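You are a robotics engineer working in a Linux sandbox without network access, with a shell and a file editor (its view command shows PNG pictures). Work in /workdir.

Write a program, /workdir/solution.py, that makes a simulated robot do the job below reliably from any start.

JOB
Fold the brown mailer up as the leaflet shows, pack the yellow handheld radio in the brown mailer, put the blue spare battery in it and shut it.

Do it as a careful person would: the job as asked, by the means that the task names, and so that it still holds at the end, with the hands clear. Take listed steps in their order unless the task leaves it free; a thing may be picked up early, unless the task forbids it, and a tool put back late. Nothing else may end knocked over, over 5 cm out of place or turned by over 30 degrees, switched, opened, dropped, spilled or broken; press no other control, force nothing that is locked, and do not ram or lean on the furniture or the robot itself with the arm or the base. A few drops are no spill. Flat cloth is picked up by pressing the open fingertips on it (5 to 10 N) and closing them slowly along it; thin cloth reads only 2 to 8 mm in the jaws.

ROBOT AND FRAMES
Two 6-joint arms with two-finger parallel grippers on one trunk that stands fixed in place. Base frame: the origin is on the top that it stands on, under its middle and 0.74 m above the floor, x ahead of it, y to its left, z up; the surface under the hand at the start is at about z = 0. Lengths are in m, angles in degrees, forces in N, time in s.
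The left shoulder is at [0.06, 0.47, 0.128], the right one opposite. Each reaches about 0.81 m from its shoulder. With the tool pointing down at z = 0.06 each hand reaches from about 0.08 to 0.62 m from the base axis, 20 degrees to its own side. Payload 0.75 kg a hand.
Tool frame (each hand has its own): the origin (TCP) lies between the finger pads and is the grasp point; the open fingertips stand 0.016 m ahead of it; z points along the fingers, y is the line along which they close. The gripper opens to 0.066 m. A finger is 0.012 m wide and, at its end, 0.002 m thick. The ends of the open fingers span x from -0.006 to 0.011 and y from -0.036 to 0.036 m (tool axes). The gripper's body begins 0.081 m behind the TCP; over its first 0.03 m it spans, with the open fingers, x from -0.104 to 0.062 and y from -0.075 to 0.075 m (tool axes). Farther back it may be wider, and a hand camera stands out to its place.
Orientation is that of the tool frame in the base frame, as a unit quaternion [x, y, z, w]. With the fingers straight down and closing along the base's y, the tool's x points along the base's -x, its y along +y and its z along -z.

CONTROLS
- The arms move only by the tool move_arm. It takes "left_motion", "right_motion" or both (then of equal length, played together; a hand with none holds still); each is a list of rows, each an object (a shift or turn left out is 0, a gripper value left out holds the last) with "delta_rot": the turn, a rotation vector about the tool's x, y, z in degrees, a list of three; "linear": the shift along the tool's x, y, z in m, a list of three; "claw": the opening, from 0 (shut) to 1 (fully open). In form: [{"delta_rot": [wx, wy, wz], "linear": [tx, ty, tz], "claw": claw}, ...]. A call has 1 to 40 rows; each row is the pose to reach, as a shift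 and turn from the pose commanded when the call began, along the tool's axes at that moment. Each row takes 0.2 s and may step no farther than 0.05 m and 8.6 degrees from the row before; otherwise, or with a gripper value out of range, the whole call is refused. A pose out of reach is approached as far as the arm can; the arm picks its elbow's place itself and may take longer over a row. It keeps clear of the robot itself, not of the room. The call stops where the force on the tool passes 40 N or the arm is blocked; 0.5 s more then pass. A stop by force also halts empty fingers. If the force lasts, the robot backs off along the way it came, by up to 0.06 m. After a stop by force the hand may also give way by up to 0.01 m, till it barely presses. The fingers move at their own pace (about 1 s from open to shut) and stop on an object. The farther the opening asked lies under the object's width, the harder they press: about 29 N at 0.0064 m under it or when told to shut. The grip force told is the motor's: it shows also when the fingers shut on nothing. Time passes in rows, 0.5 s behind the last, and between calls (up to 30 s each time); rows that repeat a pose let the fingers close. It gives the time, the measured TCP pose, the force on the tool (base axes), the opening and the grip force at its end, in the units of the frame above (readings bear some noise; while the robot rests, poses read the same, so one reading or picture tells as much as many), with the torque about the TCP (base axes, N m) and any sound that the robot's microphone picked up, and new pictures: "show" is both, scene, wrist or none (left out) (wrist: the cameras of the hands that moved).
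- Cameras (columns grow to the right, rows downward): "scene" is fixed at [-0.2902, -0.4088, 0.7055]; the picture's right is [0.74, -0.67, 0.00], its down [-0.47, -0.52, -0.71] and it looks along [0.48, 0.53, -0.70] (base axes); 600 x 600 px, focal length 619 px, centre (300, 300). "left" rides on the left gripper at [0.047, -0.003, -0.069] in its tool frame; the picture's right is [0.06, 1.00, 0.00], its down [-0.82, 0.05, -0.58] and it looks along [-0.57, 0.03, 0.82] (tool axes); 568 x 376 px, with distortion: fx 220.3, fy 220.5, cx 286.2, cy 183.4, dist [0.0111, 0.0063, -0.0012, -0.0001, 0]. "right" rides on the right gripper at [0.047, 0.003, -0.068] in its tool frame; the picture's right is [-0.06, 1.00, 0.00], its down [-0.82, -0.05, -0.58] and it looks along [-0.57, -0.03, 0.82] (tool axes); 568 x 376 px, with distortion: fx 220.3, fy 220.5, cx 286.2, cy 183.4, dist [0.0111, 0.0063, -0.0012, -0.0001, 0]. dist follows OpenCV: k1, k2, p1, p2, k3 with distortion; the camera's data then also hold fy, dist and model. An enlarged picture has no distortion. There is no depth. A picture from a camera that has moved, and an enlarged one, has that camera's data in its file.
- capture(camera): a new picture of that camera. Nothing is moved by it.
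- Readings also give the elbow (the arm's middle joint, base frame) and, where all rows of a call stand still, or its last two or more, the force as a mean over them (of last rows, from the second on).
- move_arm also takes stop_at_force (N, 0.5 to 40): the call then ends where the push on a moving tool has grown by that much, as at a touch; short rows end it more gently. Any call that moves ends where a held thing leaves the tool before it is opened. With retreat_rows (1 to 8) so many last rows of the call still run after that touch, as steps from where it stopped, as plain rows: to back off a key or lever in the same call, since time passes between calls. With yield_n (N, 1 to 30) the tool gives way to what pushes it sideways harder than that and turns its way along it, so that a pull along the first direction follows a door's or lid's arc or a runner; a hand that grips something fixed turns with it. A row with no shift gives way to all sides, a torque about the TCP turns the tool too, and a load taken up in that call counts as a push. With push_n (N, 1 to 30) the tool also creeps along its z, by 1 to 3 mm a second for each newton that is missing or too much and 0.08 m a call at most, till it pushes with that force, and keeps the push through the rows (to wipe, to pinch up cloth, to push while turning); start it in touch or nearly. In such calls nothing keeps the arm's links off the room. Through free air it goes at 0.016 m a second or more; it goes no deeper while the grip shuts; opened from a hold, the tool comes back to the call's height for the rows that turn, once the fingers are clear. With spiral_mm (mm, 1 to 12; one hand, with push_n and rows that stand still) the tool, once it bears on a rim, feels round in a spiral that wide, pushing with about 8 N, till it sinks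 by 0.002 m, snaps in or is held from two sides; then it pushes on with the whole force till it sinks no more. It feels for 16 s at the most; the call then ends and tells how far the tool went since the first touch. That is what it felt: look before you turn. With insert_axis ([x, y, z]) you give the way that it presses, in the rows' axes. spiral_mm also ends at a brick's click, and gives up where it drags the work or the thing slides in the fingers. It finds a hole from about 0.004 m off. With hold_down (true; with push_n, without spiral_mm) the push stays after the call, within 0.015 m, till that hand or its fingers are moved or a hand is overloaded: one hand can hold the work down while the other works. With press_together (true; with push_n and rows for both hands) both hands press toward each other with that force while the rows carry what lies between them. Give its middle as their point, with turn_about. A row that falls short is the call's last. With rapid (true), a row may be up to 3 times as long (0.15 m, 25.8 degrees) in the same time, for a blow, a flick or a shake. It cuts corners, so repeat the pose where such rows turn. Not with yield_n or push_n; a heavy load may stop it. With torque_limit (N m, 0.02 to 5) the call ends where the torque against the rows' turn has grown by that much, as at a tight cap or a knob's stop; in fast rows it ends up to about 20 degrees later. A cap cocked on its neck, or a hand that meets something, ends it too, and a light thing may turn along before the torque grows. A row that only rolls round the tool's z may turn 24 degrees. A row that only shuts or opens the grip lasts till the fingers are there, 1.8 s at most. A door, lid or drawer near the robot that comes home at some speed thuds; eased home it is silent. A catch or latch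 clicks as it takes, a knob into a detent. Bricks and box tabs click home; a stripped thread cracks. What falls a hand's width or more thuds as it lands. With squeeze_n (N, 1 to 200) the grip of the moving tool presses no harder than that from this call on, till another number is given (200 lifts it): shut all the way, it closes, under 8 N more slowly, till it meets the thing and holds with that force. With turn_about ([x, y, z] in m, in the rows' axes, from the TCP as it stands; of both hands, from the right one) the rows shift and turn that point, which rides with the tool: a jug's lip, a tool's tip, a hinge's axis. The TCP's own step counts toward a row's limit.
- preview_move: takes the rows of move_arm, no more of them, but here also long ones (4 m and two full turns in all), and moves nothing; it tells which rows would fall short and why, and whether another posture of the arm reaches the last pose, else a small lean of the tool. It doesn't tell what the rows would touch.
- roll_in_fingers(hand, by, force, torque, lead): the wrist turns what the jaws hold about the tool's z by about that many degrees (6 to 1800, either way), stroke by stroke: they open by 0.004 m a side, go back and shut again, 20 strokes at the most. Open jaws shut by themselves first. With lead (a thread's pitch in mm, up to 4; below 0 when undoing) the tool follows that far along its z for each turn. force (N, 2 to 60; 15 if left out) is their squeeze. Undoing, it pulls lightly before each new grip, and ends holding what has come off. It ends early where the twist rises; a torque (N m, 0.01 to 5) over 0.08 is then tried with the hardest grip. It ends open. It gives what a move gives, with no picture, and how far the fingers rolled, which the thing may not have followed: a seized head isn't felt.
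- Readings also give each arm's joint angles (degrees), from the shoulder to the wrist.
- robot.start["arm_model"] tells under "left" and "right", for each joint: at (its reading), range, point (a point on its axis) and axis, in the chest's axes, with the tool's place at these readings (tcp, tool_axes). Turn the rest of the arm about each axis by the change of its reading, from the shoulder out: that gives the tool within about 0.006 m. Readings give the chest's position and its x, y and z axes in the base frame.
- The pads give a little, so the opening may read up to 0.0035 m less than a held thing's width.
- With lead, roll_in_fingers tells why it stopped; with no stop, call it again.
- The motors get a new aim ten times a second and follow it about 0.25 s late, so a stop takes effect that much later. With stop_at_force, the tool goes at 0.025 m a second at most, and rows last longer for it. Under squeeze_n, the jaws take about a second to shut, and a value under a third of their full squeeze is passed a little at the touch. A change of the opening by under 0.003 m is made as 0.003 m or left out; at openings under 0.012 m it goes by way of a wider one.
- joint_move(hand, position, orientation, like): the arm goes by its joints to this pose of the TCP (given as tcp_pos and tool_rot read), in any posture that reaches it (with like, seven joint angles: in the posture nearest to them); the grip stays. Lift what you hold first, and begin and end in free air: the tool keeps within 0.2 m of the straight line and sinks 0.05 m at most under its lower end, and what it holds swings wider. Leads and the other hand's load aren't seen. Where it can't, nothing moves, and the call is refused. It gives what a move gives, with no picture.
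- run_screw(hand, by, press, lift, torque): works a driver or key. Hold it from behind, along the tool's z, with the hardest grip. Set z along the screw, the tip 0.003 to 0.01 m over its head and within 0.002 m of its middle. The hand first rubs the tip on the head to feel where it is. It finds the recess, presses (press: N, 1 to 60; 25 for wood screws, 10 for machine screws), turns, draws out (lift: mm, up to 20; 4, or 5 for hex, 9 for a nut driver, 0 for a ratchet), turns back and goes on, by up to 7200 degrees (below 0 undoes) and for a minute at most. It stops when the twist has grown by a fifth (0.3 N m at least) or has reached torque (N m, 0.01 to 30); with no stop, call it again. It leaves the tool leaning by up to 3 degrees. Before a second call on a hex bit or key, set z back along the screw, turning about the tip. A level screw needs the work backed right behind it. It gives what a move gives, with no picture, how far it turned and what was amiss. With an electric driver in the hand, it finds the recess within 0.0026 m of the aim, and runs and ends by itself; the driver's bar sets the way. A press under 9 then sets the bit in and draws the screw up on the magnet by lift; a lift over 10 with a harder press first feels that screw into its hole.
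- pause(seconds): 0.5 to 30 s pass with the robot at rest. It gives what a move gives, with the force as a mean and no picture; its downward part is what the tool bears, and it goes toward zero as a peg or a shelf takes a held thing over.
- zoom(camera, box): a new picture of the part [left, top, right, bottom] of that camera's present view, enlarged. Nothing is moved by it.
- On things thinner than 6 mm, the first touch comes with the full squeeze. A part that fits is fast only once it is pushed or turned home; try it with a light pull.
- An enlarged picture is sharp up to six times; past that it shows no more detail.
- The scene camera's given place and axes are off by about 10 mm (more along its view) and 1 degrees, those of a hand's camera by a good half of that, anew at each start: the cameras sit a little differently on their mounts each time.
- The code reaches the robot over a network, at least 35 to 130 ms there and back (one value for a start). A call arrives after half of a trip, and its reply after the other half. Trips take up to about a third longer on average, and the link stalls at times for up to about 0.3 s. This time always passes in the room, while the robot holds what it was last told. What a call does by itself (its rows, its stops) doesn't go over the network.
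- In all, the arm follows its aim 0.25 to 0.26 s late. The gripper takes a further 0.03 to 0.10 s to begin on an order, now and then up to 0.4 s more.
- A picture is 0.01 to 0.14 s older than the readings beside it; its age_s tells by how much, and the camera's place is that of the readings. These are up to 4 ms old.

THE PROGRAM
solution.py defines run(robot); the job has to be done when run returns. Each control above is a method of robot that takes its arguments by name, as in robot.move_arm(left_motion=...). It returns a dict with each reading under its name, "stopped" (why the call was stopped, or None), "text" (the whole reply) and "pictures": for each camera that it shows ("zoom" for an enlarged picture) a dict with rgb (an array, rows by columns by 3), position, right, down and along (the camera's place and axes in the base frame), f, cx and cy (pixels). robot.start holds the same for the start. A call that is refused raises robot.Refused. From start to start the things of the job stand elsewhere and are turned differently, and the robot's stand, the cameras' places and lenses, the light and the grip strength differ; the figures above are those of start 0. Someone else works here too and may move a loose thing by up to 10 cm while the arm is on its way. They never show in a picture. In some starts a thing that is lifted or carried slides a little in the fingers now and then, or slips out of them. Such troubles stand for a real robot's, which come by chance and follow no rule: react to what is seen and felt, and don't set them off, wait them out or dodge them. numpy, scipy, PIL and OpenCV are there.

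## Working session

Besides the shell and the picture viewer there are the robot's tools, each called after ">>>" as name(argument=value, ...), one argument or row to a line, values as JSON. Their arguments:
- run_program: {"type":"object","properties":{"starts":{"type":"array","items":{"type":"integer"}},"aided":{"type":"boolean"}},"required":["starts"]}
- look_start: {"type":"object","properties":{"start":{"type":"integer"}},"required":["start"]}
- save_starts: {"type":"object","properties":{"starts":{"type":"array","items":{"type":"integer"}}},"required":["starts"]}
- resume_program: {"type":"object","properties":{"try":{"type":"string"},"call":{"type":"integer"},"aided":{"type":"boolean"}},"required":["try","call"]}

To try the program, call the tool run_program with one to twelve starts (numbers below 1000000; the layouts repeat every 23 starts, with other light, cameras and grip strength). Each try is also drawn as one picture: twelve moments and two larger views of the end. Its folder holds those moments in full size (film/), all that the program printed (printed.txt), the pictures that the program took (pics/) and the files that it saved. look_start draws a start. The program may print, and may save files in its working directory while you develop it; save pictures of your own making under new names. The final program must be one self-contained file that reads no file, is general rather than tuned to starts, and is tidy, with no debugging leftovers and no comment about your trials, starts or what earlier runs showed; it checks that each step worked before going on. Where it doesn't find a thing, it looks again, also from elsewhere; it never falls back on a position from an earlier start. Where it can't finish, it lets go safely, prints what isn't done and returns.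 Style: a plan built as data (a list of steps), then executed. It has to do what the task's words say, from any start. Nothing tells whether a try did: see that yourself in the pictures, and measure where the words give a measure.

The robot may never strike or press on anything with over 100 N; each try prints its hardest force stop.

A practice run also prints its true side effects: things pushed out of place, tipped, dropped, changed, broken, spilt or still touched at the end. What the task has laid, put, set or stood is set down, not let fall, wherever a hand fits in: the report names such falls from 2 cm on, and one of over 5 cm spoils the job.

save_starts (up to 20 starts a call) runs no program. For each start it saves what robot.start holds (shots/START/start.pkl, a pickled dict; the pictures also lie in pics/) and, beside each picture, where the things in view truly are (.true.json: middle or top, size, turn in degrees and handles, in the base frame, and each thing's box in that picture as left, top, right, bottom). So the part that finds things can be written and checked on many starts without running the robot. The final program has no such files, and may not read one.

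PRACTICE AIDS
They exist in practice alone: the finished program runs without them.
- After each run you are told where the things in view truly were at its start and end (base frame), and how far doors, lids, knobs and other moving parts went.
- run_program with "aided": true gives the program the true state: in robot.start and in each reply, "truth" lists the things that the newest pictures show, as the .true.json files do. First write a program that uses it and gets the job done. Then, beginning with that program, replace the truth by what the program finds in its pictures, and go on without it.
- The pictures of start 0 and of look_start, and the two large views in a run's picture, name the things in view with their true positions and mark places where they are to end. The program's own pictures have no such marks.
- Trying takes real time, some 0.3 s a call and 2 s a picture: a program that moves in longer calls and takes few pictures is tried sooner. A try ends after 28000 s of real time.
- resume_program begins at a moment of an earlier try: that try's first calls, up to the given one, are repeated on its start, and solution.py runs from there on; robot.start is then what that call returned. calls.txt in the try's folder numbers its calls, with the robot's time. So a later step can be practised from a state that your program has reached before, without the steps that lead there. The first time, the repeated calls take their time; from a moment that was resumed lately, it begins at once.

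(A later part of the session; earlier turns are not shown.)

```bash
cd /workdir && ls src && wc -l src/* && cat src/50_fold.py
```

```text
10_core.py
20_mailer.py
30_vision.py
35_items.py
40_cell.py
50_fold.py
60_shut.py
70_pack.py
80_plan.py
  364 src/10_core.py
  129 src/20_mailer.py
  222 src/30_vision.py
   55 src/35_items.py
  215 src/40_cell.py
  431 src/50_fold.py
  141 src/60_shut.py
  121 src/70_pack.py
   67 src/80_plan.py
 1745 total


# ---------------------------------------------------------------- folding the box

class Hinge:
    """A crease along the table: a point of it, and the azimuth in which its panel lies when flat."""

    def __init__(self, u, v, azimuth):
        self.point, self.out = vec(u, v, CARD / 2), heading(azimuth)
        self.azimuth = azimuth

    def turned(self, angle, vector):
        return spin(angle * np.cross(self.out, EZ)) @ vector

    def at(self, angle, radius, off=0.0):
        """The point at this radius, and this far off the panel's middle on its outer side."""
        return self.point + self.turned(angle, radius * self.out - off * EZ)

    def push(self, angle, force):
        return self.turned(angle, force * EZ)


class Folder(Cell):
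    """The moves that make a box of the blank. Card springs back, so each crease is bent past square and held a while."""

    front_grip = (0, 0)

    def drag(self, goal):
        """Slide the flat blank to a place with a fingertip of each hand on it."""
        mailer, rig = self.mailer, self.rig
        spots = {"left": vec(165, 100, CARD + 0.5), "right": vec(85, -100, CARD + 0.5)}

        def finger(hand):
            return self.tip(spots[hand], 180 - mailer.place[2], 0, 10 - SIDE[hand] * 12, -SIDE[hand], force=-7 * EZ)

        self.approach({hand: finger(hand) for hand in HANDS})
        rig.move({hand: [finger(hand).back(0), finger(hand).but(force=-5 * EZ)] for hand in HANDS}, speed=50, rest=1)
        for hand, arm in self.arms.items():
            spots[hand][2] += arm.miss()[2]
        begin, paths = mailer.place.copy(), {hand: [finger(hand)] for hand in HANDS}
        for share in np.linspace(0, 1, 5)[1:]:
            mailer.place[:] = begin + share * (goal - begin)
            for hand, path in paths.items():
                way = finger(hand)
                step = way.p - path[-1].p
                path.append(way.but(force=way.force + 3 * step / (np.linalg.norm(step) + 2)))
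        rig.move(paths, speed=70, rest=1)
        self.leave(HANDS)
        self.retire(*HANDS)

    def crack(self, hand, hinge, radius, preload, begin, end, camera=-1):
        """Lift a panel that lies nearly flat by the grip of a finger pad on its edge, while the other hand holds the mailer.

        Returns the function that gives the finger's way point at a fold, and so far beyond the edge.
        """
        def edge(fold, beyond=0.0, force=(0, 0, 0)):
            return self.tip(hinge.at(fold, radius, 0.8) + (beyond + 1) * hinge.out, hinge.azimuth, 11, 0, camera, 1, 1, force)

        rig, other, out = self.rig, OTHER[hand], self.mailer.R @ hinge.out
        holder, begin = self.arms[other].goal, max(0, begin - 3)
        self.approach({hand: edge(begin, 7)})
        rig.settle([hand])
        down = (3 if begin * radius < 200 else 0) * EZ
        rig.move({hand: [edge(begin, 6, -down)] * 2 + [edge(begin, -1, -push * hinge.out - down) for push in (3, preload)],
                  other: [holder] * 3 + [holder.but(force=holder.force + out * preload / 4)]}, speed=35, rest=1)
        self.mailer.place[:2] += out[:2] * (out @ self.arms[hand].miss())
        rig.move({hand: [edge(fold, 0, hinge.turned(fold, 2 * EZ - preload * (1 - (fold / end) ** 2 / 3) * hinge.out))
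                         for fold in np.linspace(begin, end, 6)]}, speed=70)
        return edge

    # Front wall

    def pinch_front(self, hand, angle, force=(0, 0, -10)):
        """The fingers on both faces of the front wall, the wrist slanting to the hand's own side."""
        side, (v, slant) = SIDE[hand], self.front_grip
        spot = Hinge(-HALF_U, side * v, 180).at(angle, 24 + slant / 3)
        return self.tip(spot, 180, 90 - angle, -side * slant, -side, 0, 0, force)

    def lean_front(self, hand, angles, weight=10, **options):
        self.mailer["front"] = angles[-1]
        self.rig.move({hand: [self.pinch_front(hand, angle, -weight * EZ) for angle in angles]}, **options)

    def hold_front(self, hand, v=50, slant=20):
        """Pinch the front wall from above and hold it upright."""
        if self.arms[hand].held == "front":
            return
        if self.arms[OTHER[hand]].held == "front":
            self.retire(*HANDS)
        self.front_grip = v, slant
        self.take(hand, "front", lambda: self.pinch_front(hand, self.mailer["front"]))
        self.lean_front(hand, [90 if self.fast else 86], rest=1)

    def bring(self, hand, place, *grip):
        """Slide the mailer to a place by its front wall."""
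        self.hold_front(hand, *grip)
        self.slide(place)

    def scoop_front(self):
        """Lift the front wall by its edge on the pad of the left hand's outer finger, and shut the fingers on it."""
        mailer, rig, hinge = self.mailer, self.rig, Hinge(-HALF_U, 25, 180)

        def pad(angle, depth, push=0.0, claw=1.0):
            spot = hinge.at(angle, WALL, 1.5) - depth * (sin(31) * hinge.out + cos(31) * EZ)
            return self.tip(spot, 180, 31, 0, -1, claw, 1, hinge.turned(angle, push * (EZ / 2 - hinge.out)))

        self.bear_down("right", self.tip((36, -5, CARD + 0.5), -35, 30, force=-14 * EZ))
        holder, flat = self.arms["right"].goal, mailer["front"] < 6
        if flat:
            edge = self.crack("left", hinge, WALL, 13, mailer["front"], 38)
            rig.move({"left": [edge(38), edge(30, 22)], "right": [holder]})
            mailer["front"] = 8
        begin, out = mailer["front"], mailer.R @ hinge.out
        depth = min(15, (WALL * sin(begin) - 2.5) / cos(31))
        first = pad(begin, depth)
        if not flat:
            self.approach({"left": first.but(16 * out)})
        path = [first.but(20 * out + 12 * EZ), first.but(13 * out), first, pad(begin, depth, 5)]
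        path += [pad(angle, depth + more, push, claw) for angle, more, push, claw in (
            (20, 0, 5, 1), (35, 0, 4, 1), (50, 2, 3, 0.85), (62, 7, 2, 0.65)) if angle > begin]
        path += [self.tip(hinge.at(angle, radius, 2.5), 180, tilt, 0, -1, claw, 1, hinge.push(angle, 1.5))
                 for angle, radius, tilt, claw in ((72, 36, 22, 0.45), (80, 24, 10, 0.3))]
        rig.move({"left": path}, speed=70)
        self.front_grip = 25, 0
        self.lean_front("left", [80], 0, rest=2)
        self.pinched("left", "front")
        self.release("right")

    def raise_front(self):
        """Stand the front wall up and press it far over the floor, which splays its ears, so that it springs back to upright."""
        rig, mailer, hinge = self.rig, self.mailer, Hinge(-HALF_U, 25, 180)

        def pusher(angle, radius, tilt, push=0.0, weight=0.0, claw=0.6):
            return self.tip(hinge.at(angle, radius, 2.5), 180, tilt, 0, -1, claw, 1, hinge.push(angle, push) - weight * EZ)

        if mailer["front"] < 55:
            self.scoop_front()
        self.hold_front("left", 25, 0)
        self.bear_down("right", self.tip((130, -55, CARD + 0.5), -60, 15, force=-14 * EZ))
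        self.arms["left"].hold()
        rig.move({"left": [pusher(80, 24, 8, 1, claw=0.2), pusher(76, 56, 5, claw=0.5), pusher(100, 57, 0, 3),
                           pusher(120, 60, -10, 3), pusher(135, 62, -15, 4, 3), pusher(148, 62, -15, 6, 19)]}, speed=60, rest=1)
        rig.call("pause", seconds=5)
        mailer["front"], mailer["left front ear"], mailer["right front ear"] = 87, -15, -15
        clear = pusher(75, 56, 0)
        rig.move({"left": [pusher(135, 56, -15, 2), pusher(110, 56, -5), clear, clear.back(70)]})
        self.retire(*HANDS)

    # Back wall, which is steered by the lid

    def hold_floor(self):
        """Bear down on the floor with the left hand, close to the back wall."""
        arm = self.arms["left"]
        if arm.held == "front":
            self.lean_front("left", [84])
        if arm.held != "floor":
            self.release("left")
            self.bear_down("left", self.tip((38, 40, CARD + 0.5), 180, 14, claw=0.1, force=-16 * EZ))

    def lift_lid(self, place):
        """Crease the lid so that it stands off the table and can be pinched."""
        hinge, mailer = Hinge(HALF_U + WALL, -25, 0), self.mailer

        def finger(angle, radius, claw, force=0.0):
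            return self.tip(hinge.at(angle, radius, 1), 0, 11, -angle / 5, -1, claw, 1, hinge.turned(angle, (-force, 0, 1)))

        if not self.near(place, 8, 4):
            self.bring("left", place, 25, 0)
        self.hold_floor()
        self.rig.swing({"right": [finger(0, 160, 1).back(85)]}, rest=1)
        self.look()
        begin = max(0, mailer.rise)
        self.crack("right", hinge, 162.5, 9, begin, 16 + begin / 2)
        mailer["lid"] = 80
        self.rig.move({"right": [finger(angle, 161, claw, force) for angle, claw, force in (
            (30, 1, 7), (45, 1, 6), (60, 0.8, 5), (73, 0.6, 5), (86, 0.5, 5))]}, rest=2)
        mailer["lid"] = 36
        self.rig.move({"right": [finger(70, 168, 0.6), finger(50, 185, 0.8), finger(40, 200, 1)]}, speed=150, rest=1)

    def lid_lifted(self):
        self.look()
        return self.mailer.rise > 22

    def pinch_lid(self, back, rise, force=(0, 0, 0)):
        """The right hand's fingers on both faces of the lid, reaching in over its corner."""
        spot = Hinge(HALF_U, -42, 0).at(back, WALL) + 62 * vec(cos(rise), 0, sin(rise))
        return self.tip(spot, 0, min(48, 90 - rise), -40, -1, 0, 0, force)

    def hold_lid(self):
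        mailer, arm = self.mailer, self.arms["right"]
        if arm.held == "lid":
            return
        self.rig.swing({"right": [self.pinch_lid(mailer["back"], max(45, mailer.rise)).back(115).but(claw=1)]}, rest=1)
        self.look("tuck")
        way = self.pinch_lid(mailer["back"], mailer.rise)
        mailer["lid"] = max(mailer.rise, 50) - mailer["back"]
        self.rig.move({"right": [way.back(100).but(claw=1), way.but(claw=0.7), self.pinch_lid(mailer["back"], mailer.rise)]},
                      speed=100, rest=2)
        self.pinched("right", "lid")

    def steer_back(self, steps, **options):
        """Move the back wall by the pinched lid through steps of wall angle, lid's rise, push on the wall, and weight."""
        hinge, mailer = Hinge(HALF_U, 0, 0), self.mailer
        forces = [hinge.push(back, push) - weight * hinge.turned(back, EX) for back, _, push, weight in steps]
        paths = {"right": [self.pinch_lid(back, rise, force) for (back, rise, _, _), force in zip(steps, forces)]}
        if self.arms["left"].held == "front":
            mailer["front"] = 87
            paths["left"] = [self.pinch_front("left", 87, (-force[0] / 2, 0, -10)) for force in forces]
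        mailer["back"], mailer["lid"] = steps[-1][0], steps[-1][1] - steps[-1][0]
        self.rig.move(paths, speed=70, **options)

    def raise_back(self, place):
        mailer = self.mailer
        if not self.near(place, 12, 5):
            self.bring("left", place, 25, 0)
        if mailer["back"] < 25:
            self.hold_floor()
            self.hold_lid()
            self.steer_back(((12, 52, 6, -2), (35, 56, 6, -2), (58, 60, 6, -1), (80, 62, 6, 0)), rest=1)
            self.steer_back(((62, 60, 2, 0), (48, 56, 0, 2)))
        self.hold_front("left")
        self.hold_lid()
        self.steer_back(((65, 60, 3, 2), (85, 60, 6, 2), (105, 58, 7, 2), (122, 52, 7, 2), (138, 44, 7, 2)), rest=1)
        self.rig.call("pause", seconds=5)
        self.steer_back(((120, 44, 4, 2), (100, 44, 2, 1), (76, 42, 0, 0)))
        self.release("right")
        mailer["back"], mailer["lid"] = 71, -47
        self.rig.swing({"right": [self.tip((130, -220, 170), 0, 10, -25)]}, rest=1)

    # Ears

    def fold_front_ear(self, hand, place):
        """Sweep the front ear on this hand's side in."""
        side, name, mailer = SIDE[hand], f"{hand} front ear", self.mailer
        hinge, yaw, lean = Hinge(-HALF_U, side * EAR_V, 180), 25 * (hand == "left"), 20

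        def finger(angle, force=0.0, spare=0):
            inward = hinge.push(mailer["front"], 1)
            way, normal = side * cos(angle) * EY + sin(angle) * inward, side * sin(angle) * EY - cos(angle) * inward
            off = np.interp(angle, (0, 90, 160), (12, 6, 8))
            spot = hinge.at(mailer["front"], 19) + 38 * way + (off + spare) * normal
            return self.tip(spot, side * (90 + yaw), lean * cos(yaw), -side * lean * sin(yaw), -side, force=-force * normal)

        self.bring(OTHER[hand], place)
        self.rig.swing({hand: [finger(0, spare=10).back(100)]}, rest=1)
        self.look(name)
        begin = min(0, mailer[name])
        self.rig.move({hand: [finger(begin, spare=10).back(55)]}, speed=200)
        mailer[name] = 150
        sweep = [finger(angle, 2) for angle in np.linspace(begin + 8, 156 if hand == "left" else 146, 9)]
        self.rig.move({hand: [finger(begin, spare=10)] + sweep}, speed=70, rest=1)
        self.rig.call("pause", seconds=3)
        mailer[name] = 90
        self.rig.move({hand: [finger(angle) for angle in (135, 110, 75)] + [finger(75).back(80)]}, speed=120)
        self.retire(hand)

    def pinch_ear(self, hand, back, angle, claw=0.0, force=(0, 0, 0), deep=False):
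        """The fingers on both faces of the back ear on this hand's side, slanting away from the lid's wing."""
        side = SIDE[hand]
        hinge = Hinge(HALF_U, side * EAR_V, 0)
        up, way = hinge.turned(back, EX), side * cos(angle) * EY + sin(angle) * hinge.push(back, 1)
        radius, out, slant = (24, 30, 12) if deep else (34, 34, np.interp(angle, (10, 90), (36, 0)))
        return self.grip(hinge.at(back, radius) + out * way, -cos(slant) * up - sin(slant) * way, way, claw, force)

    def fold_back_ear(self, hand, place):
        """Take the back ear between the fingers and turn it in."""
        mailer, rig, name = self.mailer, self.rig, f"{hand} back ear"
        self.bring(OTHER[hand], place)
        self.take(hand, name, lambda: self.pinch_ear(hand, mailer["back"], mailer[name]), 0.45)
        angles = np.linspace(max(0, mailer[name]), 90, 6)
        mailer[name] = 90
        rig.move({hand: [self.pinch_ear(hand, 74 + angle / 9, angle, 0.09) for angle in angles]})
        mailer[name] = 155
        rig.move({hand: [self.pinch_ear(hand, 85, angle) for angle in (90, 90, 110, 130, 145, 158)]}, rest=1)
        rig.call("pause", seconds=4)
        mailer[name] = 90
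        rig.move({hand: [self.pinch_ear(hand, back, angle) for back, angle in ((85, 135), (82, 112), (76, 90))]})
        self.release(hand)

    # Side walls, each of outer wall, spine and inner wall

    def note_side(self, hand, folds):
        for name, angle in zip(("outer", "spine", "inner"), folds):
            self.mailer[f"{hand} {name}"] = angle

    def side_spot(self, side, folds, radius, off):
        """A point by the inner side wall at these three folds, and the side's crease."""
        hinge, (outer, spine, inner) = Hinge(0, side * HALF_V, side * 90), np.cumsum(folds)
        along = WALL * hinge.turned(outer, hinge.out) + SPINE * hinge.turned(spine, hinge.out)
        return along + hinge.at(inner, radius, off), hinge

    def pinch_side(self, hand, height, claw=0.0, weight=0.0):
        side = SIDE[hand]
        return self.tip((0, side * (HALF_V - SPINE / 2), height), side * 90, 0, 0, -side, claw, 0, -weight * EZ)

    def hold_side(self, hand):
        """Pinch a finished side wall."""
        self.take(hand, f"{hand} outer", lambda: self.pinch_side(hand, 35), thickness=SPINE + CARD)
        self.rig.move({hand: [self.pinch_side(hand, 35, 0, 8)]}, rest=1)

    def lift_side(self, hand, place):
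        """Crease the inner wall so that it stays off the table, get under its edge, and lift the whole side by it."""
        side, other, mailer, rig = SIDE[hand], OTHER[hand], self.mailer, self.rig

        def finger(outer, inner, force=0.0, beyond=0.0):
            spot, hinge = self.side_spot(side, (outer, (inner - outer) / 2, (inner - outer) / 2), INNER + beyond, 1.5)
            way = self.tip(spot, side * 90, 20, 0, -side, 1, 1, hinge.turned((outer + inner) / 2, force * (EZ / 3 - hinge.out)))
            return way.back(-10).but(force=way.force)

        if self.fast:
            self.hold_side(other)
            self.slide(place)
            self.retire(hand)
            self.look()
        else:
            if not self.near(place, 8, 4):
                self.bring(hand, place)
            self.retire(*HANDS)
            self.look()
            self.bear_down(other, self.tip((0, -side * 42, CARD + 0.5), -side * 90, 5, 0, side, force=-13 * EZ))
        begin = max(0, sum(mailer[f"{hand} {name}"] for name in ("outer", "spine", "inner")))
        edge = self.crack(hand, Hinge(0, side * (HALF_V + WALL), side * 90), SPINE + INNER, 12, min(begin, 30), 50, -side)
        rig.move({hand: [edge(50), edge(42, 16), finger(0, 22, 0, 22), finger(0, 11, 0, 12), finger(0, 12, 3)]}, speed=80)
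        self.note_side(hand, (70, 22, 8))
        rig.move({hand: [finger(*step) for step in ((8, 32, 4), (22, 48, 4), (38, 65, 4), (54, 82, 3), (70, 100, 3))]},
                 speed=110, rest=1)
        self.note_side(hand, (33, 14, 0))
        rig.move({hand: [finger(55, 78, 0, 12), finger(45, 62, 0, 30), finger(40, 52, 0, 48)]}, speed=150, rest=1)
        if not self.fast:
            self.release(other)

    def roller(self, hand, folds, radius, tilt, gap, force, slant=0):
        """The inner finger pushing the inner side wall at these folds; the outer one, given a gap, backs the outer wall."""
        side, gape = SIDE[hand], max(0, 110 - tilt - sum(folds))
        spot, hinge = self.side_spot(side, folds, INNER - (INNER - radius) * cos(gape), 2.5 + (INNER - radius) * sin(gape))
        width = 0 if gap is None else (HALF_V + 1.5 + gap - side * spot[1]) / cos(tilt) - 1
        return self.tip(spot, side * 90, tilt, side * slant, -side, width / OPENING, -1, hinge.push(sum(folds), force))

    def steady(self, hand):
        """Hold the box by its finished side, or else by a back ear, with the back wall just short of upright.

        If the wall leans out, its ear stands in the spine's way; if it leans in, the inner side wall lands on it.
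        """
        if self.fast:
            self.hold_side(hand)
        else:
            self.take(hand, f"{hand} back ear", lambda: self.pinch_ear(hand, self.mailer["back"], 90, deep=True), 0.45)
            self.mailer["back"] = 87.5
            self.rig.move({hand: [self.pinch_ear(hand, 87.5, 90, force=-3 * EZ, deep=True)]}, speed=50, rest=1)

    def roll(self, hand, *steps, rest=1):
        self.note_side(hand, steps[-1][0])
        self.rig.move({hand: [self.roller(hand, *step) for step in steps]}, speed=70, rest=rest)

    def start_roll(self, hand):
        """Push the lifted side up and over by its inner wall."""
        steps = (((30, 2, 10), 36, 22, None, 1.5), ((45, 4, 13), 34, 25, None, 1.5), ((62, 7, 18), 27, 28, None, 1.5),
                 ((78, 10, 23), 19, 30, None, 2), ((91, 12, 28), 13, 30, None, 2))
        first, out = self.roller(hand, *steps[0]).back(0), self.mailer.R @ (SIDE[hand] * EY)
        self.rig.move({hand: [first.but(35 * out + 30 * EZ), first.but(22 * out)]}, speed=150)
        self.roll(hand, *steps, ((91, 25, 34), 13, 30, 9, 7))

    def restart_roll(self, hand):
        """Sweep a side that has sprung open upright again between the open fingers."""
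        side = SIDE[hand]
        path = [self.tip((0, side * v, z), side * 90, tilt, 0, -side, claw, -1)
                for v, z, tilt, claw in ((150, 110, 34, 1), (145, 82, 36, 1), (85, 82, 36, 1), (70, 83, 34, 0.75))]
        self.rig.swing({hand: path[:1]})
        self.rig.move({hand: path[1:]}, speed=70)
        self.roll(hand, ((91, 40, 25), 13, 30, 6, 2))

    def crease_side(self, hand):
        """Bend the spine and the inner wall over and hold them so."""
        self.roll(hand, ((91, 45, 36), 13, 30, 6, 8), ((91, 65, 36), 13, 28, 4, 8))
        self.roll(hand, ((91, 88, 34), 14, 24, 3, 9), rest=12)
        if self.arms[hand].miss()[2] > 4:
            raise Failed(f"the {hand} inner wall has landed on something")

    def crease_spine(self, hand):
        """Press the spine flat where the inner wall already hangs over."""
        self.roll(hand, ((91, 40, 20), 12, 32, 0, 0), ((91, 40, 20), 6, 32, 0, 0), ((91, 50, 40), 0, 32, 0, 6))
        self.roll(hand, ((91, 88, 20), 0, 28, 0, 20), rest=15)

    def roll_side(self, hand, place):
        """Roll the inner wall over the ears and stroke it down so that its tabs find their slots."""
        rig, mailer, other = self.rig, self.mailer, OTHER[hand]
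        if not self.near(place, 12, 6):
            self.bring(other, place)
        self.steady(other)
        creased = mailer[f"{hand} spine"] + mailer[f"{hand} inner"] > 80
        (self.restart_roll if mailer[f"{hand} outer"] > 42 else self.start_roll)(hand)
        self.look(also=())
        (self.crease_spine if creased else self.crease_side)(hand)
        self.roll(hand, ((91, 92, 44), 28, 20, 3, 5), ((90, 88, 52), 44, 14, 3, 4), ((90, 90, 61), 57, 6, 2, 2),
                  ((90, 90, 70), 59, 0, 2, 2))
        rig.move({hand: [self.pinch_side(hand, 18)]}, speed=30, rest=5)
        if self.arms[hand].width > SPINE + CARD + 3:
            raise Failed(f"the {hand} inner wall is not down")
        self.note_side(hand, (90, 85, 95))
        clicks = rig.clicks
        for squeeze in (7, 7, 11):
            rig.move({hand: [self.pinch_side(hand, 18, 0.22)] * 2 + [self.pinch_side(hand, 18)] * 5
                      + [self.pinch_side(hand, z, 0, weight * squeeze) for z, weight in ((14, 1.1), (6, 2))]},
                     speed=30, rest=3, squeeze_n=squeeze)
            rig.move({hand: [self.pinch_side(hand, 6), self.pinch_side(hand, 6, 0.3)]}, squeeze_n=200)
            if rig.clicks > clicks:
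                break
        rig.move({hand: [self.pinch_side(hand, z, 0.5) for z in (6, 95)]}, speed=150)
        self.retire(other, hand)

    def lock_side(self, hand):
        """Press on top of the doubled wall so that its two tabs go fully home."""
        side, rig = SIDE[hand], self.rig
        top = lambda z, weight=0: self.tip((0, side * (HALF_V - 5), z), 180, 0, 0, -side, 0.8, 0, -weight * EZ)
        rig.swing({hand: [top(110), top(78)]})
        rig.settle([hand])
        rig.move({hand: [top(69), top(69, 22)]}, speed=40, rest=4)
        rig.move({hand: [top(69), top(95)]}, speed=150)
        self.retire(hand)

    def rolled(self, hand):
        return self.folded({f"{hand} outer": 80, f"{hand} spine": 0, f"{hand} inner": 0})

    def locked(self, hand):
        """Whether this side stands by itself; it then holds the walls and its ears square."""
        if not self.rolled(hand):
            return False
        for name in [f"{hand} {name}" for name in ("outer", "spine", "inner", "front ear", "back ear")] + ["front", "back"]:
            self.mailer["lid"] += (self.mailer[name] - 90) * (name == "back")
            self.mailer[name] = 90
            self.fast.add(name)
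        return True
```

```bash
cd /workdir && cat src/10_core.py src/20_mailer.py
```

```text
"""Fold a cardboard mailer, pack a radio and its spare battery in it, and shut it. Lengths are in mm, angles in degrees."""

import re
from collections import namedtuple

import cv2
import numpy as np
from scipy.ndimage import map_coordinates
from scipy.optimize import minimize
from scipy.spatial.transform import Rotation

HANDS = ("left", "right")
SIDE = {"left": 1, "right": -1}
OTHER = {"left": "right", "right": "left"}
OPENING = 66.0
TIP = 16.0
EX, EY, EZ = np.eye(3)


class Failed(Exception):
    """A step did not have its effect."""


# ---------------------------------------------------------------- geometry

def vec(*values):
    return np.array(values, float)


def unit(v):
    v = np.asarray(v, float)
    return v / np.linalg.norm(v)


def sin(degrees):
    return np.sin(np.radians(degrees))


def cos(degrees):
    return np.cos(np.radians(degrees))


def spin(rotvec):
    """Rotation matrix of a rotation vector in degrees."""
    return cv2.Rodrigues(np.radians(np.asarray(rotvec, float)))[0]


def turn_of(matrix):
    """Rotation vector of a rotation matrix, in degrees."""
    return Rotation.from_matrix(matrix).as_rotvec(degrees=True)


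def heading(azimuth):
    return vec(cos(azimuth), sin(azimuth), 0)


def axes(along, closing):
    """Tool axes with the fingers along one direction and closing along the other."""
    z = unit(along)
    y = unit(closing - z * (z @ closing))
    return np.c_[np.cross(y, z), y, z]


# ---------------------------------------------------------------- arms

class Arm:
    """Kinematics of one arm, its calibration and a model of its soft joints."""

    JOINTS = [0, 1, 3, 4, 5, 6]
    FRICTION = vec(0.26, 0.17, 0.24, 0.14, 0.2, 0.27)    # degrees of dead band, each way
    BINDING = vec(0.0, 0.075, 0.075, 0.0, 0.0, 0.0)      # more of it per N m that the joint bears
    SOFTNESS = vec(0.85, 0.275, 0.27, 1.0, 0.34, 5.6)    # degrees per N m
    SAG = vec(0.0, 0.145, 0.16, 1.0, 0.3, 1.0)           # degrees per N m of own weight
    MASSES = (0.8, 0.32, 0.41, 0.12, 0.7)

    def __init__(self, name, start):
        model = start["arm_model"][name]
        chest = np.array(start["chest position"])
        pick = lambda key: np.array(model[key], float)[self.JOINTS]
        self.name = name
        self.home, self.limits = pick("at"), pick("range")
        self.points = 1e3 * (pick("point") + chest)
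        self.hinges = np.array([unit(a) for a in pick("axis")])
        self.tcp = 1e3 * (np.array(model["tcp"]) + chest)
        self.frame = Rotation.from_matrix(np.array(model["tool_axes"]).T).as_matrix()
        self.zero = np.zeros(6)         # true joint angles minus read ones
        self.mount = np.zeros(6)        # shift and turn of the camera on its mount
        self.lean = np.zeros(6)         # side of the dead band that each joint was last sent to
        self.slack = self.FRICTION      # half the width of that band
        self.trim = np.zeros(6)         # correction learnt while settling
        self.adrift = False             # whether the robot's command may differ from the aim
        self.held = None                # what the hand holds or bears on
        self.least = -1.0               # the opening under which it has lost that
        self.q = self.home.copy()
        self.read(start)
        self.aim = self.q - self.sag(self.q)
        self.goal = Way(*self.pose(), claw=self.width / OPENING)
        self.goal_q = self.q.copy()

    def chain(self, q):
        """TCP, tool axes, joint points and joint axes at these joint angles."""
        turn, shift, points, hinges = np.eye(3), np.zeros(3), [], []
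        for point, hinge, angle in zip(self.points, self.hinges, q - self.home):
            points.append(turn @ point + shift)
            hinges.append(turn @ hinge)
            step = spin(hinge * angle)
            shift = shift + turn @ (point - step @ point)
            turn = turn @ step
        return turn @ self.tcp + shift, turn @ self.frame, np.array(points), np.array(hinges)

    def solve(self, p, R, q):
        """Joint angles for a pose, searched from q, and how far they miss it."""
        q = q.copy()
        for _ in range(40):
            p0, R0, points, hinges = self.chain(q)
            error = np.r_[p - p0, 3 * turn_of(R @ R0.T)]
            if np.abs(error).max() < 0.01:
                break
            J = np.vstack([np.radians(np.cross(hinges, p0 - points)).T, 3 * hinges.T])
            step = np.linalg.solve(J.T @ J + 1e-3 * np.eye(6), J.T @ error)
            q = np.clip(q + step * min(1, 20 / np.abs(step).max()), *self.limits.T)
        return q, np.linalg.norm(error)

    def weight(self, q):
        """The torques of the arm's own weight."""
        p, R, points, hinges = self.chain(q)
        centres = [0.3 * points[1] + 0.7 * points[2], *(points[2:5] + points[3:6]) / 2, p - R @ vec(10, 0, 115)]
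        torque = np.zeros(6)
        for joint, (mass, centre) in enumerate(zip(self.MASSES, centres), 2):
            torque[:joint] -= 9.81e-3 * mass * np.cross(hinges[:joint], centre - points[:joint])[:, 2]
        return torque

    def sag(self, q):
        return self.SAG * self.weight(q)

    def effort(self, q, force, at):
        """The torques that press with this force at a point of the tool."""
        p, R, points, hinges = self.chain(q)
        return 1e-3 * (np.cross(hinges, p + R @ at - points) @ force)

    def read(self, reply):
        get = lambda key: np.array(reply[f"{self.name}_{key}"], float)
        p, R = 1e3 * get("tcp_pos"), Rotation.from_quat(get("tool_rot")).as_matrix()
        self.q = self.solve(p, R, get("joint angles")[self.JOINTS])[0]
        self.width = 1e3 * float(get("gripper_width"))

    def halt(self):
        """Make the present pose the way point."""
        self.goal_q, self.trim = self.q.copy(), np.zeros(6)
        self.goal = Way(*self.pose(), claw=0.0 if self.held else min(1.0, self.width / OPENING))

    def hold(self, thing=None, least=-1.0):
        self.held, self.least = thing, least

    def pose(self):
        return self.chain(self.q + self.zero)[:2]

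    def point(self, at):
        p, R = self.pose()
        return p + R @ at

    def miss(self):
        """How far the working point of the tool is from where the present way point wants it."""
        return self.point(self.goal.at) - self.goal.p - self.goal.R @ self.goal.at

    def anchor(self):
        """Let the present way point follow a new calibration."""
        self.goal.p, self.goal.R = self.chain(self.goal_q + self.zero)[:2]

    def posture(self, way, near=None):
        """Joint readings at a way point: with the elbow up and the wrist bent down, or near the given ones."""
        if near is None:
            wrist, side = way.p - 220 * way.R[:, 2] - self.points[0], SIDE[self.name]
            waist = -side * np.degrees(np.arctan2(wrist[1], wrist[0]))
            yaw = side * (np.degrees(np.arctan2(way.R[1, 1], way.R[0, 1])) - 90)
            near = vec(waist, 10, 100, 0, 70, (waist + yaw + 180) % 360 - 180)
        q, miss = self.solve(way.p, way.R, near + self.zero)
        if miss > 2:
            raise Failed(f"the {self.name} hand cannot reach {way.p.round()}")
        return q - self.zero

    def aim_for(self, way, q):
        """Joint aims that bring the joints to q and the tool to press as the way point says."""
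        self.lean = np.clip(self.lean + (q - self.goal_q) / 0.15, -1, 1)
        self.goal, self.goal_q = way, q
        weight, effort = self.weight(q), self.effort(q, way.force, way.at)
        self.slack = self.FRICTION + self.BINDING * np.abs(effort - weight)
        return q - self.SAG * weight + self.SOFTNESS * effort + self.slack * self.lean + self.trim


class Way:
    """A way point: true TCP, tool axes, opening, and the force to exert at a point of the tool."""

    def __init__(self, p, R, claw=None, force=(0, 0, 0), at=(0, 0, TIP)):
        self.p, self.R, self.claw = np.array(p, float), R, claw
        self.force, self.at = np.array(force, float), np.array(at, float)

    def but(self, shift=(0, 0, 0), claw=None, force=None):
        return Way(self.p + shift, self.R, self.claw if claw is None else claw,
                   self.force if force is None else force, self.at)

    def back(self, distance):
        """The same, drawn back along the fingers and pressing on nothing."""
        return self.but(-distance * self.R[:, 2], force=(0, 0, 0))

    def towards(self, other, share):
        mix = lambda a, b: a + (b - a) * share
        R = self.R @ spin(share * turn_of(self.R.T @ other.R))
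        at = mix(self.at, other.at)
        p = mix(self.p + self.R @ self.at, other.p + other.R @ other.at) - R @ at
        return Way(p, R, mix(self.claw, other.claw), mix(self.force, other.force), at)

    def rows_to(self, other, step):
        turn = np.linalg.norm(turn_of(self.R.T @ other.R))
        return max(np.linalg.norm(other.p - self.p) / step, turn / min(7, 0.6 * step),
                   abs(other.claw - self.claw) / 0.16, np.linalg.norm(other.force - self.force) / (1 + step), 1)


class Rig:
    """The robot, moved in true coordinates (mm)."""

    def __init__(self, robot):
        self.robot = robot
        self.arms = {hand: Arm(hand, robot.start) for hand in HANDS}
        self.clicks = 0

    def call(self, control, **arguments):
        try:
            reply = getattr(self.robot, control)(**arguments)
        except self.robot.Refused as refusal:
            raise Failed(f"{control} was refused: {refusal}")
        self.clicks += sum(line.count("click") for line in reply["text"].splitlines() if line.startswith("heard"))
        if "left_tcp_pos" in reply:
            for arm in self.arms.values():
                arm.read(reply)
        return reply

    def command(self, hand, aim):
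        """Go by the joints; this also tells exactly what the arm is commanded to."""
        arm = self.arms[hand]
        arm.aim, (p, R) = aim, arm.chain(aim)[:2]
        self.call("joint_move", hand=hand, position=(p / 1e3).tolist(), like=np.insert(aim, 2, 0).tolist(),
                  orientation=Rotation.from_matrix(R).as_quat().tolist())

    def halt(self):
        """Let both arms rest where they are, whatever they were last told."""
        for hand, arm in self.arms.items():
            arm.halt()
            self.resume(hand, arm.q - arm.sag(arm.q), arm.aim)

    def resume(self, hand, aim, known):
        """Take up an aim close by; where the joints find no way to it, the known command stays."""
        try:
            self.command(hand, aim)
        except Failed:
            self.arms[hand].aim, self.arms[hand].adrift = known, True

    def jump(self, hand, way):
        arm = self.arms[hand]
        arm.trim = np.zeros(6)
        self.command(hand, arm.aim_for(way.but(claw=arm.goal.claw), arm.posture(way)))

    def move(self, paths, speed=100, rest=0, **options):
        """Follow lists of way points, one list for each hand that moves, side by side. Speed is in mm/s."""
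        aims = {hand: [] for hand in paths}
        for hand in paths:
            self.arms[hand].anchor()
        for index in range(max(map(len, paths.values()))):
            legs = {}
            for hand, path in paths.items():
                begin, end = self.arms[hand].goal, path[min(index, len(path) - 1)]
                legs[hand] = begin, end.but(claw=begin.claw if end.claw is None else None)
            count = int(np.ceil(max(a.rows_to(b, 0.2 * speed) for a, b in legs.values()) - 1e-6))
            for hand, (begin, end) in legs.items():
                arm = self.arms[hand]
                for row in range(1, count + 1):
                    way = begin.towards(end, row / count)
                    aims[hand].append((arm.aim_for(way, arm.posture(way, arm.goal_q)), way.claw))
        self.play({hand: rows + rows[-1:] * rest for hand, rows in aims.items()}, **options)

    def swing(self, paths, rest=0):
        """Go briskly through way points in free air, joint by joint."""
        aims = {}
        for hand, path in paths.items():
            arm, aims[hand] = self.arms[hand], []
            arm.trim = np.zeros(6)
            for way in path:
                way = way.but(claw=arm.goal.claw if way.claw is None else None)
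                begin, end = arm.goal_q, arm.posture(way)
                poses = [arm.chain(q)[:2] for q in np.linspace(begin, end, 9)]
                count = max(np.abs(end - begin).max() / 14, *(
                    8 * max(np.linalg.norm(p1 - p0) / 55, np.linalg.norm(turn_of(R0.T @ R1)) / 16)
                    for (p0, R0), (p1, R1) in zip(poses, poses[1:])))
                for q in np.linspace(begin, end, int(count) + 2)[1:]:
                    aims[hand].append((arm.aim_for(way, q), way.claw))
        count = max(map(len, aims.values())) + rest
        self.play({hand: rows + rows[-1:] * (count - len(rows)) for hand, rows in aims.items()}, rapid=True)
        for hand in paths:
            arm = self.arms[hand]
            if arm.adrift:
                arm.adrift = False
                self.resume(hand, arm.aim, arm.aim)

    def paced(self, aims, scale):
        """The same rows, with more put in where a step would be too long."""
        last, rows = {hand: self.arms[hand].aim for hand in aims}, {hand: [] for hand in aims}
        for step in zip(*aims.values()):
            size = 0
            for hand, (aim, _) in zip(aims, step):
                (p0, R0), (p1, R1) = (self.arms[hand].chain(q)[:2] for q in (last[hand], aim))
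                size = max(size, np.linalg.norm(p1 - p0) / 46, np.linalg.norm(turn_of(R0.T @ R1)) / 8)
            for hand, (aim, claw) in zip(aims, step):
                rows[hand] += [(q, claw) for q in np.linspace(last[hand], aim, int(size / scale) + 2)[1:]]
                last[hand] = aim
        return rows

    def play(self, aims, **options):
        """Send rows of joint aims. Card that only passes between the fingers may leave them; what is held may not."""
        aims = self.paced(aims, 3 if options.get("rapid") else 1)
        while any(aims.values()):
            motions = {}
            for hand, rows in aims.items():
                arm = self.arms[hand]
                p0, R0 = arm.chain(arm.aim)[:2]
                motions[hand + "_motion"] = motion = []
                for arm.aim, claw in rows[:40]:
                    p, R = arm.chain(arm.aim)[:2]
                    motion.append({"linear": (R0.T @ (p - p0) / 1e3).tolist(),
                                   "delta_rot": turn_of(R0.T @ R).tolist(), "claw": float(np.clip(claw, 0, 1))})
            reply, done = self.call("move_arm", **motions, **options), 40
            stopped = reply["stopped"]
            for hand in aims if stopped else ():
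                self.arms[hand].aim = self.arms[hand].q.copy()
            for hand, arm in self.arms.items():
                if arm.width < arm.least:
                    lost = arm.held
                    arm.hold()
                    raise Failed(f"the {lost} slipped out of the {hand} hand")
            if stopped and "left the tool" not in stopped:
                raise Failed(f"a move was stopped: {stopped}")
            if stopped:
                row = re.search(r"row (\d+)", stopped)
                done = int(row.group(1)) if row else 1
            for hand, rows in aims.items():
                self.arms[hand].adrift |= "push_n" in options or f"{hand} hand out of reach" in reply["text"]
                if stopped:
                    self.resume(hand, rows[:done][-1][0], self.arms[hand].aim)
            aims = {hand: rows[done:] for hand, rows in aims.items()}

    def settle(self, hands, within=1.2, tries=2):
        """Trim the aims of hands in free air until they stand at their way points."""
        for _ in range(tries):
            aims = {}
            for hand in hands:
                arm = self.arms[hand]
                if np.linalg.norm(arm.miss()) < within:
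                    continue
                error = arm.goal_q - arm.q
                lean = np.clip(arm.lean + error / 0.15, -1, 1)
                step = 0.8 * error + arm.slack * (lean - arm.lean)
                arm.lean, arm.trim = lean, arm.trim + 0.8 * error
                aims[hand] = [(arm.aim + step, arm.goal.claw)] * 2
            if aims:
                self.play(aims)


# ---------------------------------------------------------------- the mailer
# Its own frame: u from the front wall to the lid, v to the left, z up from the table (mm).

CARD = 3.0
HALF_U, HALF_V, WALL = 54.0, 90.9, 65.0
EAR_V, WING_V, LID, SPINE, INNER = 87.4, 79.6, 104.5, 6.6, 62.4
SLOTS = [[(a, s * 81.7), (b, s * 81.7), (b, s * 86.2), (a, s * 86.2)]
         for s in (1, -1) for a, b in ((16.8, 39.6), (-39.6, -16.8))]


def die_cut():
    """Each panel of the flat blank: parent, a point of its crease, the way it lies from there, outline."""
    across = lambda half: half + [(u, -v) for u, v in half[::-1]]
    along = lambda half: half + [(-u, v) for u, v in half[::-1]]
    panels = {
        "floor": (None, None, None, across([(-54, 90.9), (54, 90.9)])),
        "front": ("floor", (-54, 0), (-1, 0), across([(-54, 87.4), (-118.8, 87.4), (-118.8, 11), (-113.3, 9.6),
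                                                      (-109.3, 5.6), (-107.8, 0.1)])),
        "back": ("floor", (54, 0), (1, 0), across([(54, 87.4), (119, 87.4)])),
        "lid": ("back", (119, 0), (1, 0), across([(119, 79.6), (223.5, 79.6)])),
        "tuck": ("lid", (223.5, 0), (1, 0), across([(223.5, 75.4), (261.5, 75.4), (269.2, 73.9), (275.6, 69.5),
                                                    (280, 63.1), (281.5, 55.4)])),
    }
    ear = [(57, 87.4), (57, 133), (60.9, 137), (100.9, 137), (114.9, 112.3), (116.7, 87.4)]
    for hand, s in SIDE.items():
        for name, parent, v, outline in (
                ("front ear", "front", 87.4, [(-u, v) for u, v in ear]),
                ("back ear", "back", 87.4, ear),
                ("wing", "lid", 79.6, [(121.8, 79.6), (123, 89.4), (126.2, 98), (133.1, 108.4), (141.3, 116.8),
                                       (152.7, 126.3), (165.4, 135.4), (196.9, 135.4), (216.8, 79.6)]),
                ("outer", "floor", 90.9, along([(54, 90.9), (55.2, 96.7), (55.2, 155.9)])),
                ("spine", f"{hand} outer", 155.9, along([(51.2, 155.9), (51, 162.5)])),
                ("inner", f"{hand} spine", 162.5, along([(51, 162.5), (48.4, 224.9), (38.6, 224.9), (36.8, 228),
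                                                         (19.5, 228), (18, 224.9)]))):
            panels[f"{hand} {name}"] = (parent, (0, s * v), (0, s), [(u, s * v) for u, v in outline])
    return panels


PANELS = die_cut()
NAMES = list(PANELS)


def inside(points, outline):
    """Which of these plane points lie within a polygon."""
    a = np.asarray(outline, float)
    b = np.roll(a, -1, 0)
    x, y = points[:, :1], points[:, 1:2]
    crossing = a[:, 0] + (y - a[:, 1]) * (b[:, 0] - a[:, 0]) / (b[:, 1] - a[:, 1] + 1e-12)
    return (((a[:, 1] > y) != (b[:, 1] > y)) & (x < crossing)).sum(1) % 2 == 1


def edge_samples(step=3.5):
    """Points along the panels' edges, with their outward directions and their panels."""
    points, normals, owners = [], [], []
    for index, outline, sense in [(i, p[3], 1) for i, p in enumerate(PANELS.values())] + [(0, s, -1) for s in SLOTS]:
        corners = np.array(outline, float)
        sense *= np.sign(cv2.contourArea(corners.astype(np.float32), True))
        for a, b in zip(corners, np.roll(corners, -1, 0)):
            length = np.linalg.norm(b - a)
            count = int(length / step) if length > 5 else 0
            for k in range(count):
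                points.append(a + (b - a) * (k + 0.5) / count)
                normals.append(sense * vec(b[1] - a[1], a[0] - b[0]) / length)
                owners.append(index)
    flat = lambda rows, z: np.c_[rows, np.full(len(rows), z)]
    return flat(points, CARD / 2), flat(normals, 0), np.array(owners)


EDGE_POINTS, EDGE_NORMALS, EDGE_OWNERS = edge_samples()
CORNERS = np.array([(u, v, CARD / 2) for panel in PANELS.values() for u, v in panel[3]])
CORNER_OWNERS = np.array([index for index, panel in enumerate(PANELS.values()) for _ in panel[3]])


class Mailer:
    """Where the mailer lies (x, y, turn) and how far each crease is folded."""

    def __init__(self):
        self.place = np.zeros(3)
        self.folds = np.zeros(len(NAMES))

    def __getitem__(self, name):
        return self.folds[NAMES.index(name)]

    def __setitem__(self, name, angle):
        self.folds[NAMES.index(name)] = angle

    @property
    def rise(self):
        """The lid's angle to the table behind the box."""
        return self["back"] + self["lid"]

    @property
    def R(self):
        return spin(self.place[2] * EZ)

    def at(self, u, v, z):
        return vec(*self.place[:2], 0) + self.R @ vec(u, v, z)

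    def local(self, point):
        return self.R.T @ (point - self.at(0, 0, 0))

    def frames(self):
        """For each panel the turn and the shift that take it from the flat blank to where it is."""
        turns, shifts = [self.R], [self.at(0, 0, 0)]
        for (parent, point, way, _), angle in zip(list(PANELS.values())[1:], self.folds[1:]):
            fold, pivot = spin(angle * vec(way[1], -way[0], 0)), vec(*point, CARD / 2)
            index = NAMES.index(parent)
            shifts.append(shifts[index] + turns[index] @ (pivot - fold @ pivot))
            turns.append(turns[index] @ fold)
        return np.array(turns), np.array(shifts)

    def corners(self):
        turns, shifts = self.frames()
        return np.einsum("nij,nj->ni", turns[CORNER_OWNERS], CORNERS) + shifts[CORNER_OWNERS]

    def range_along(self, eye, rays):
        """At which multiple of each ray from the eye the card is first met."""
        nearest = np.full(len(rays), np.inf)
        for name, turn, shift in zip(NAMES, *self.frames()):
            origin, way = turn.T @ (eye - shift), rays @ turn
            share = (np.copysign(CARD / 2, origin[2] - CARD / 2) + CARD / 2 - origin[2]) / (way[:, 2] + 1e-12)
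            spots = origin[:2] + share[:, None] * way[:, :2]
            hit = (share > 0) & inside(spots, PANELS[name][3])
            for slot in SLOTS if name == "floor" else ():
                hit &= ~inside(spots, slot)
            nearest = np.where(hit, np.minimum(nearest, share), nearest)
        return nearest
```

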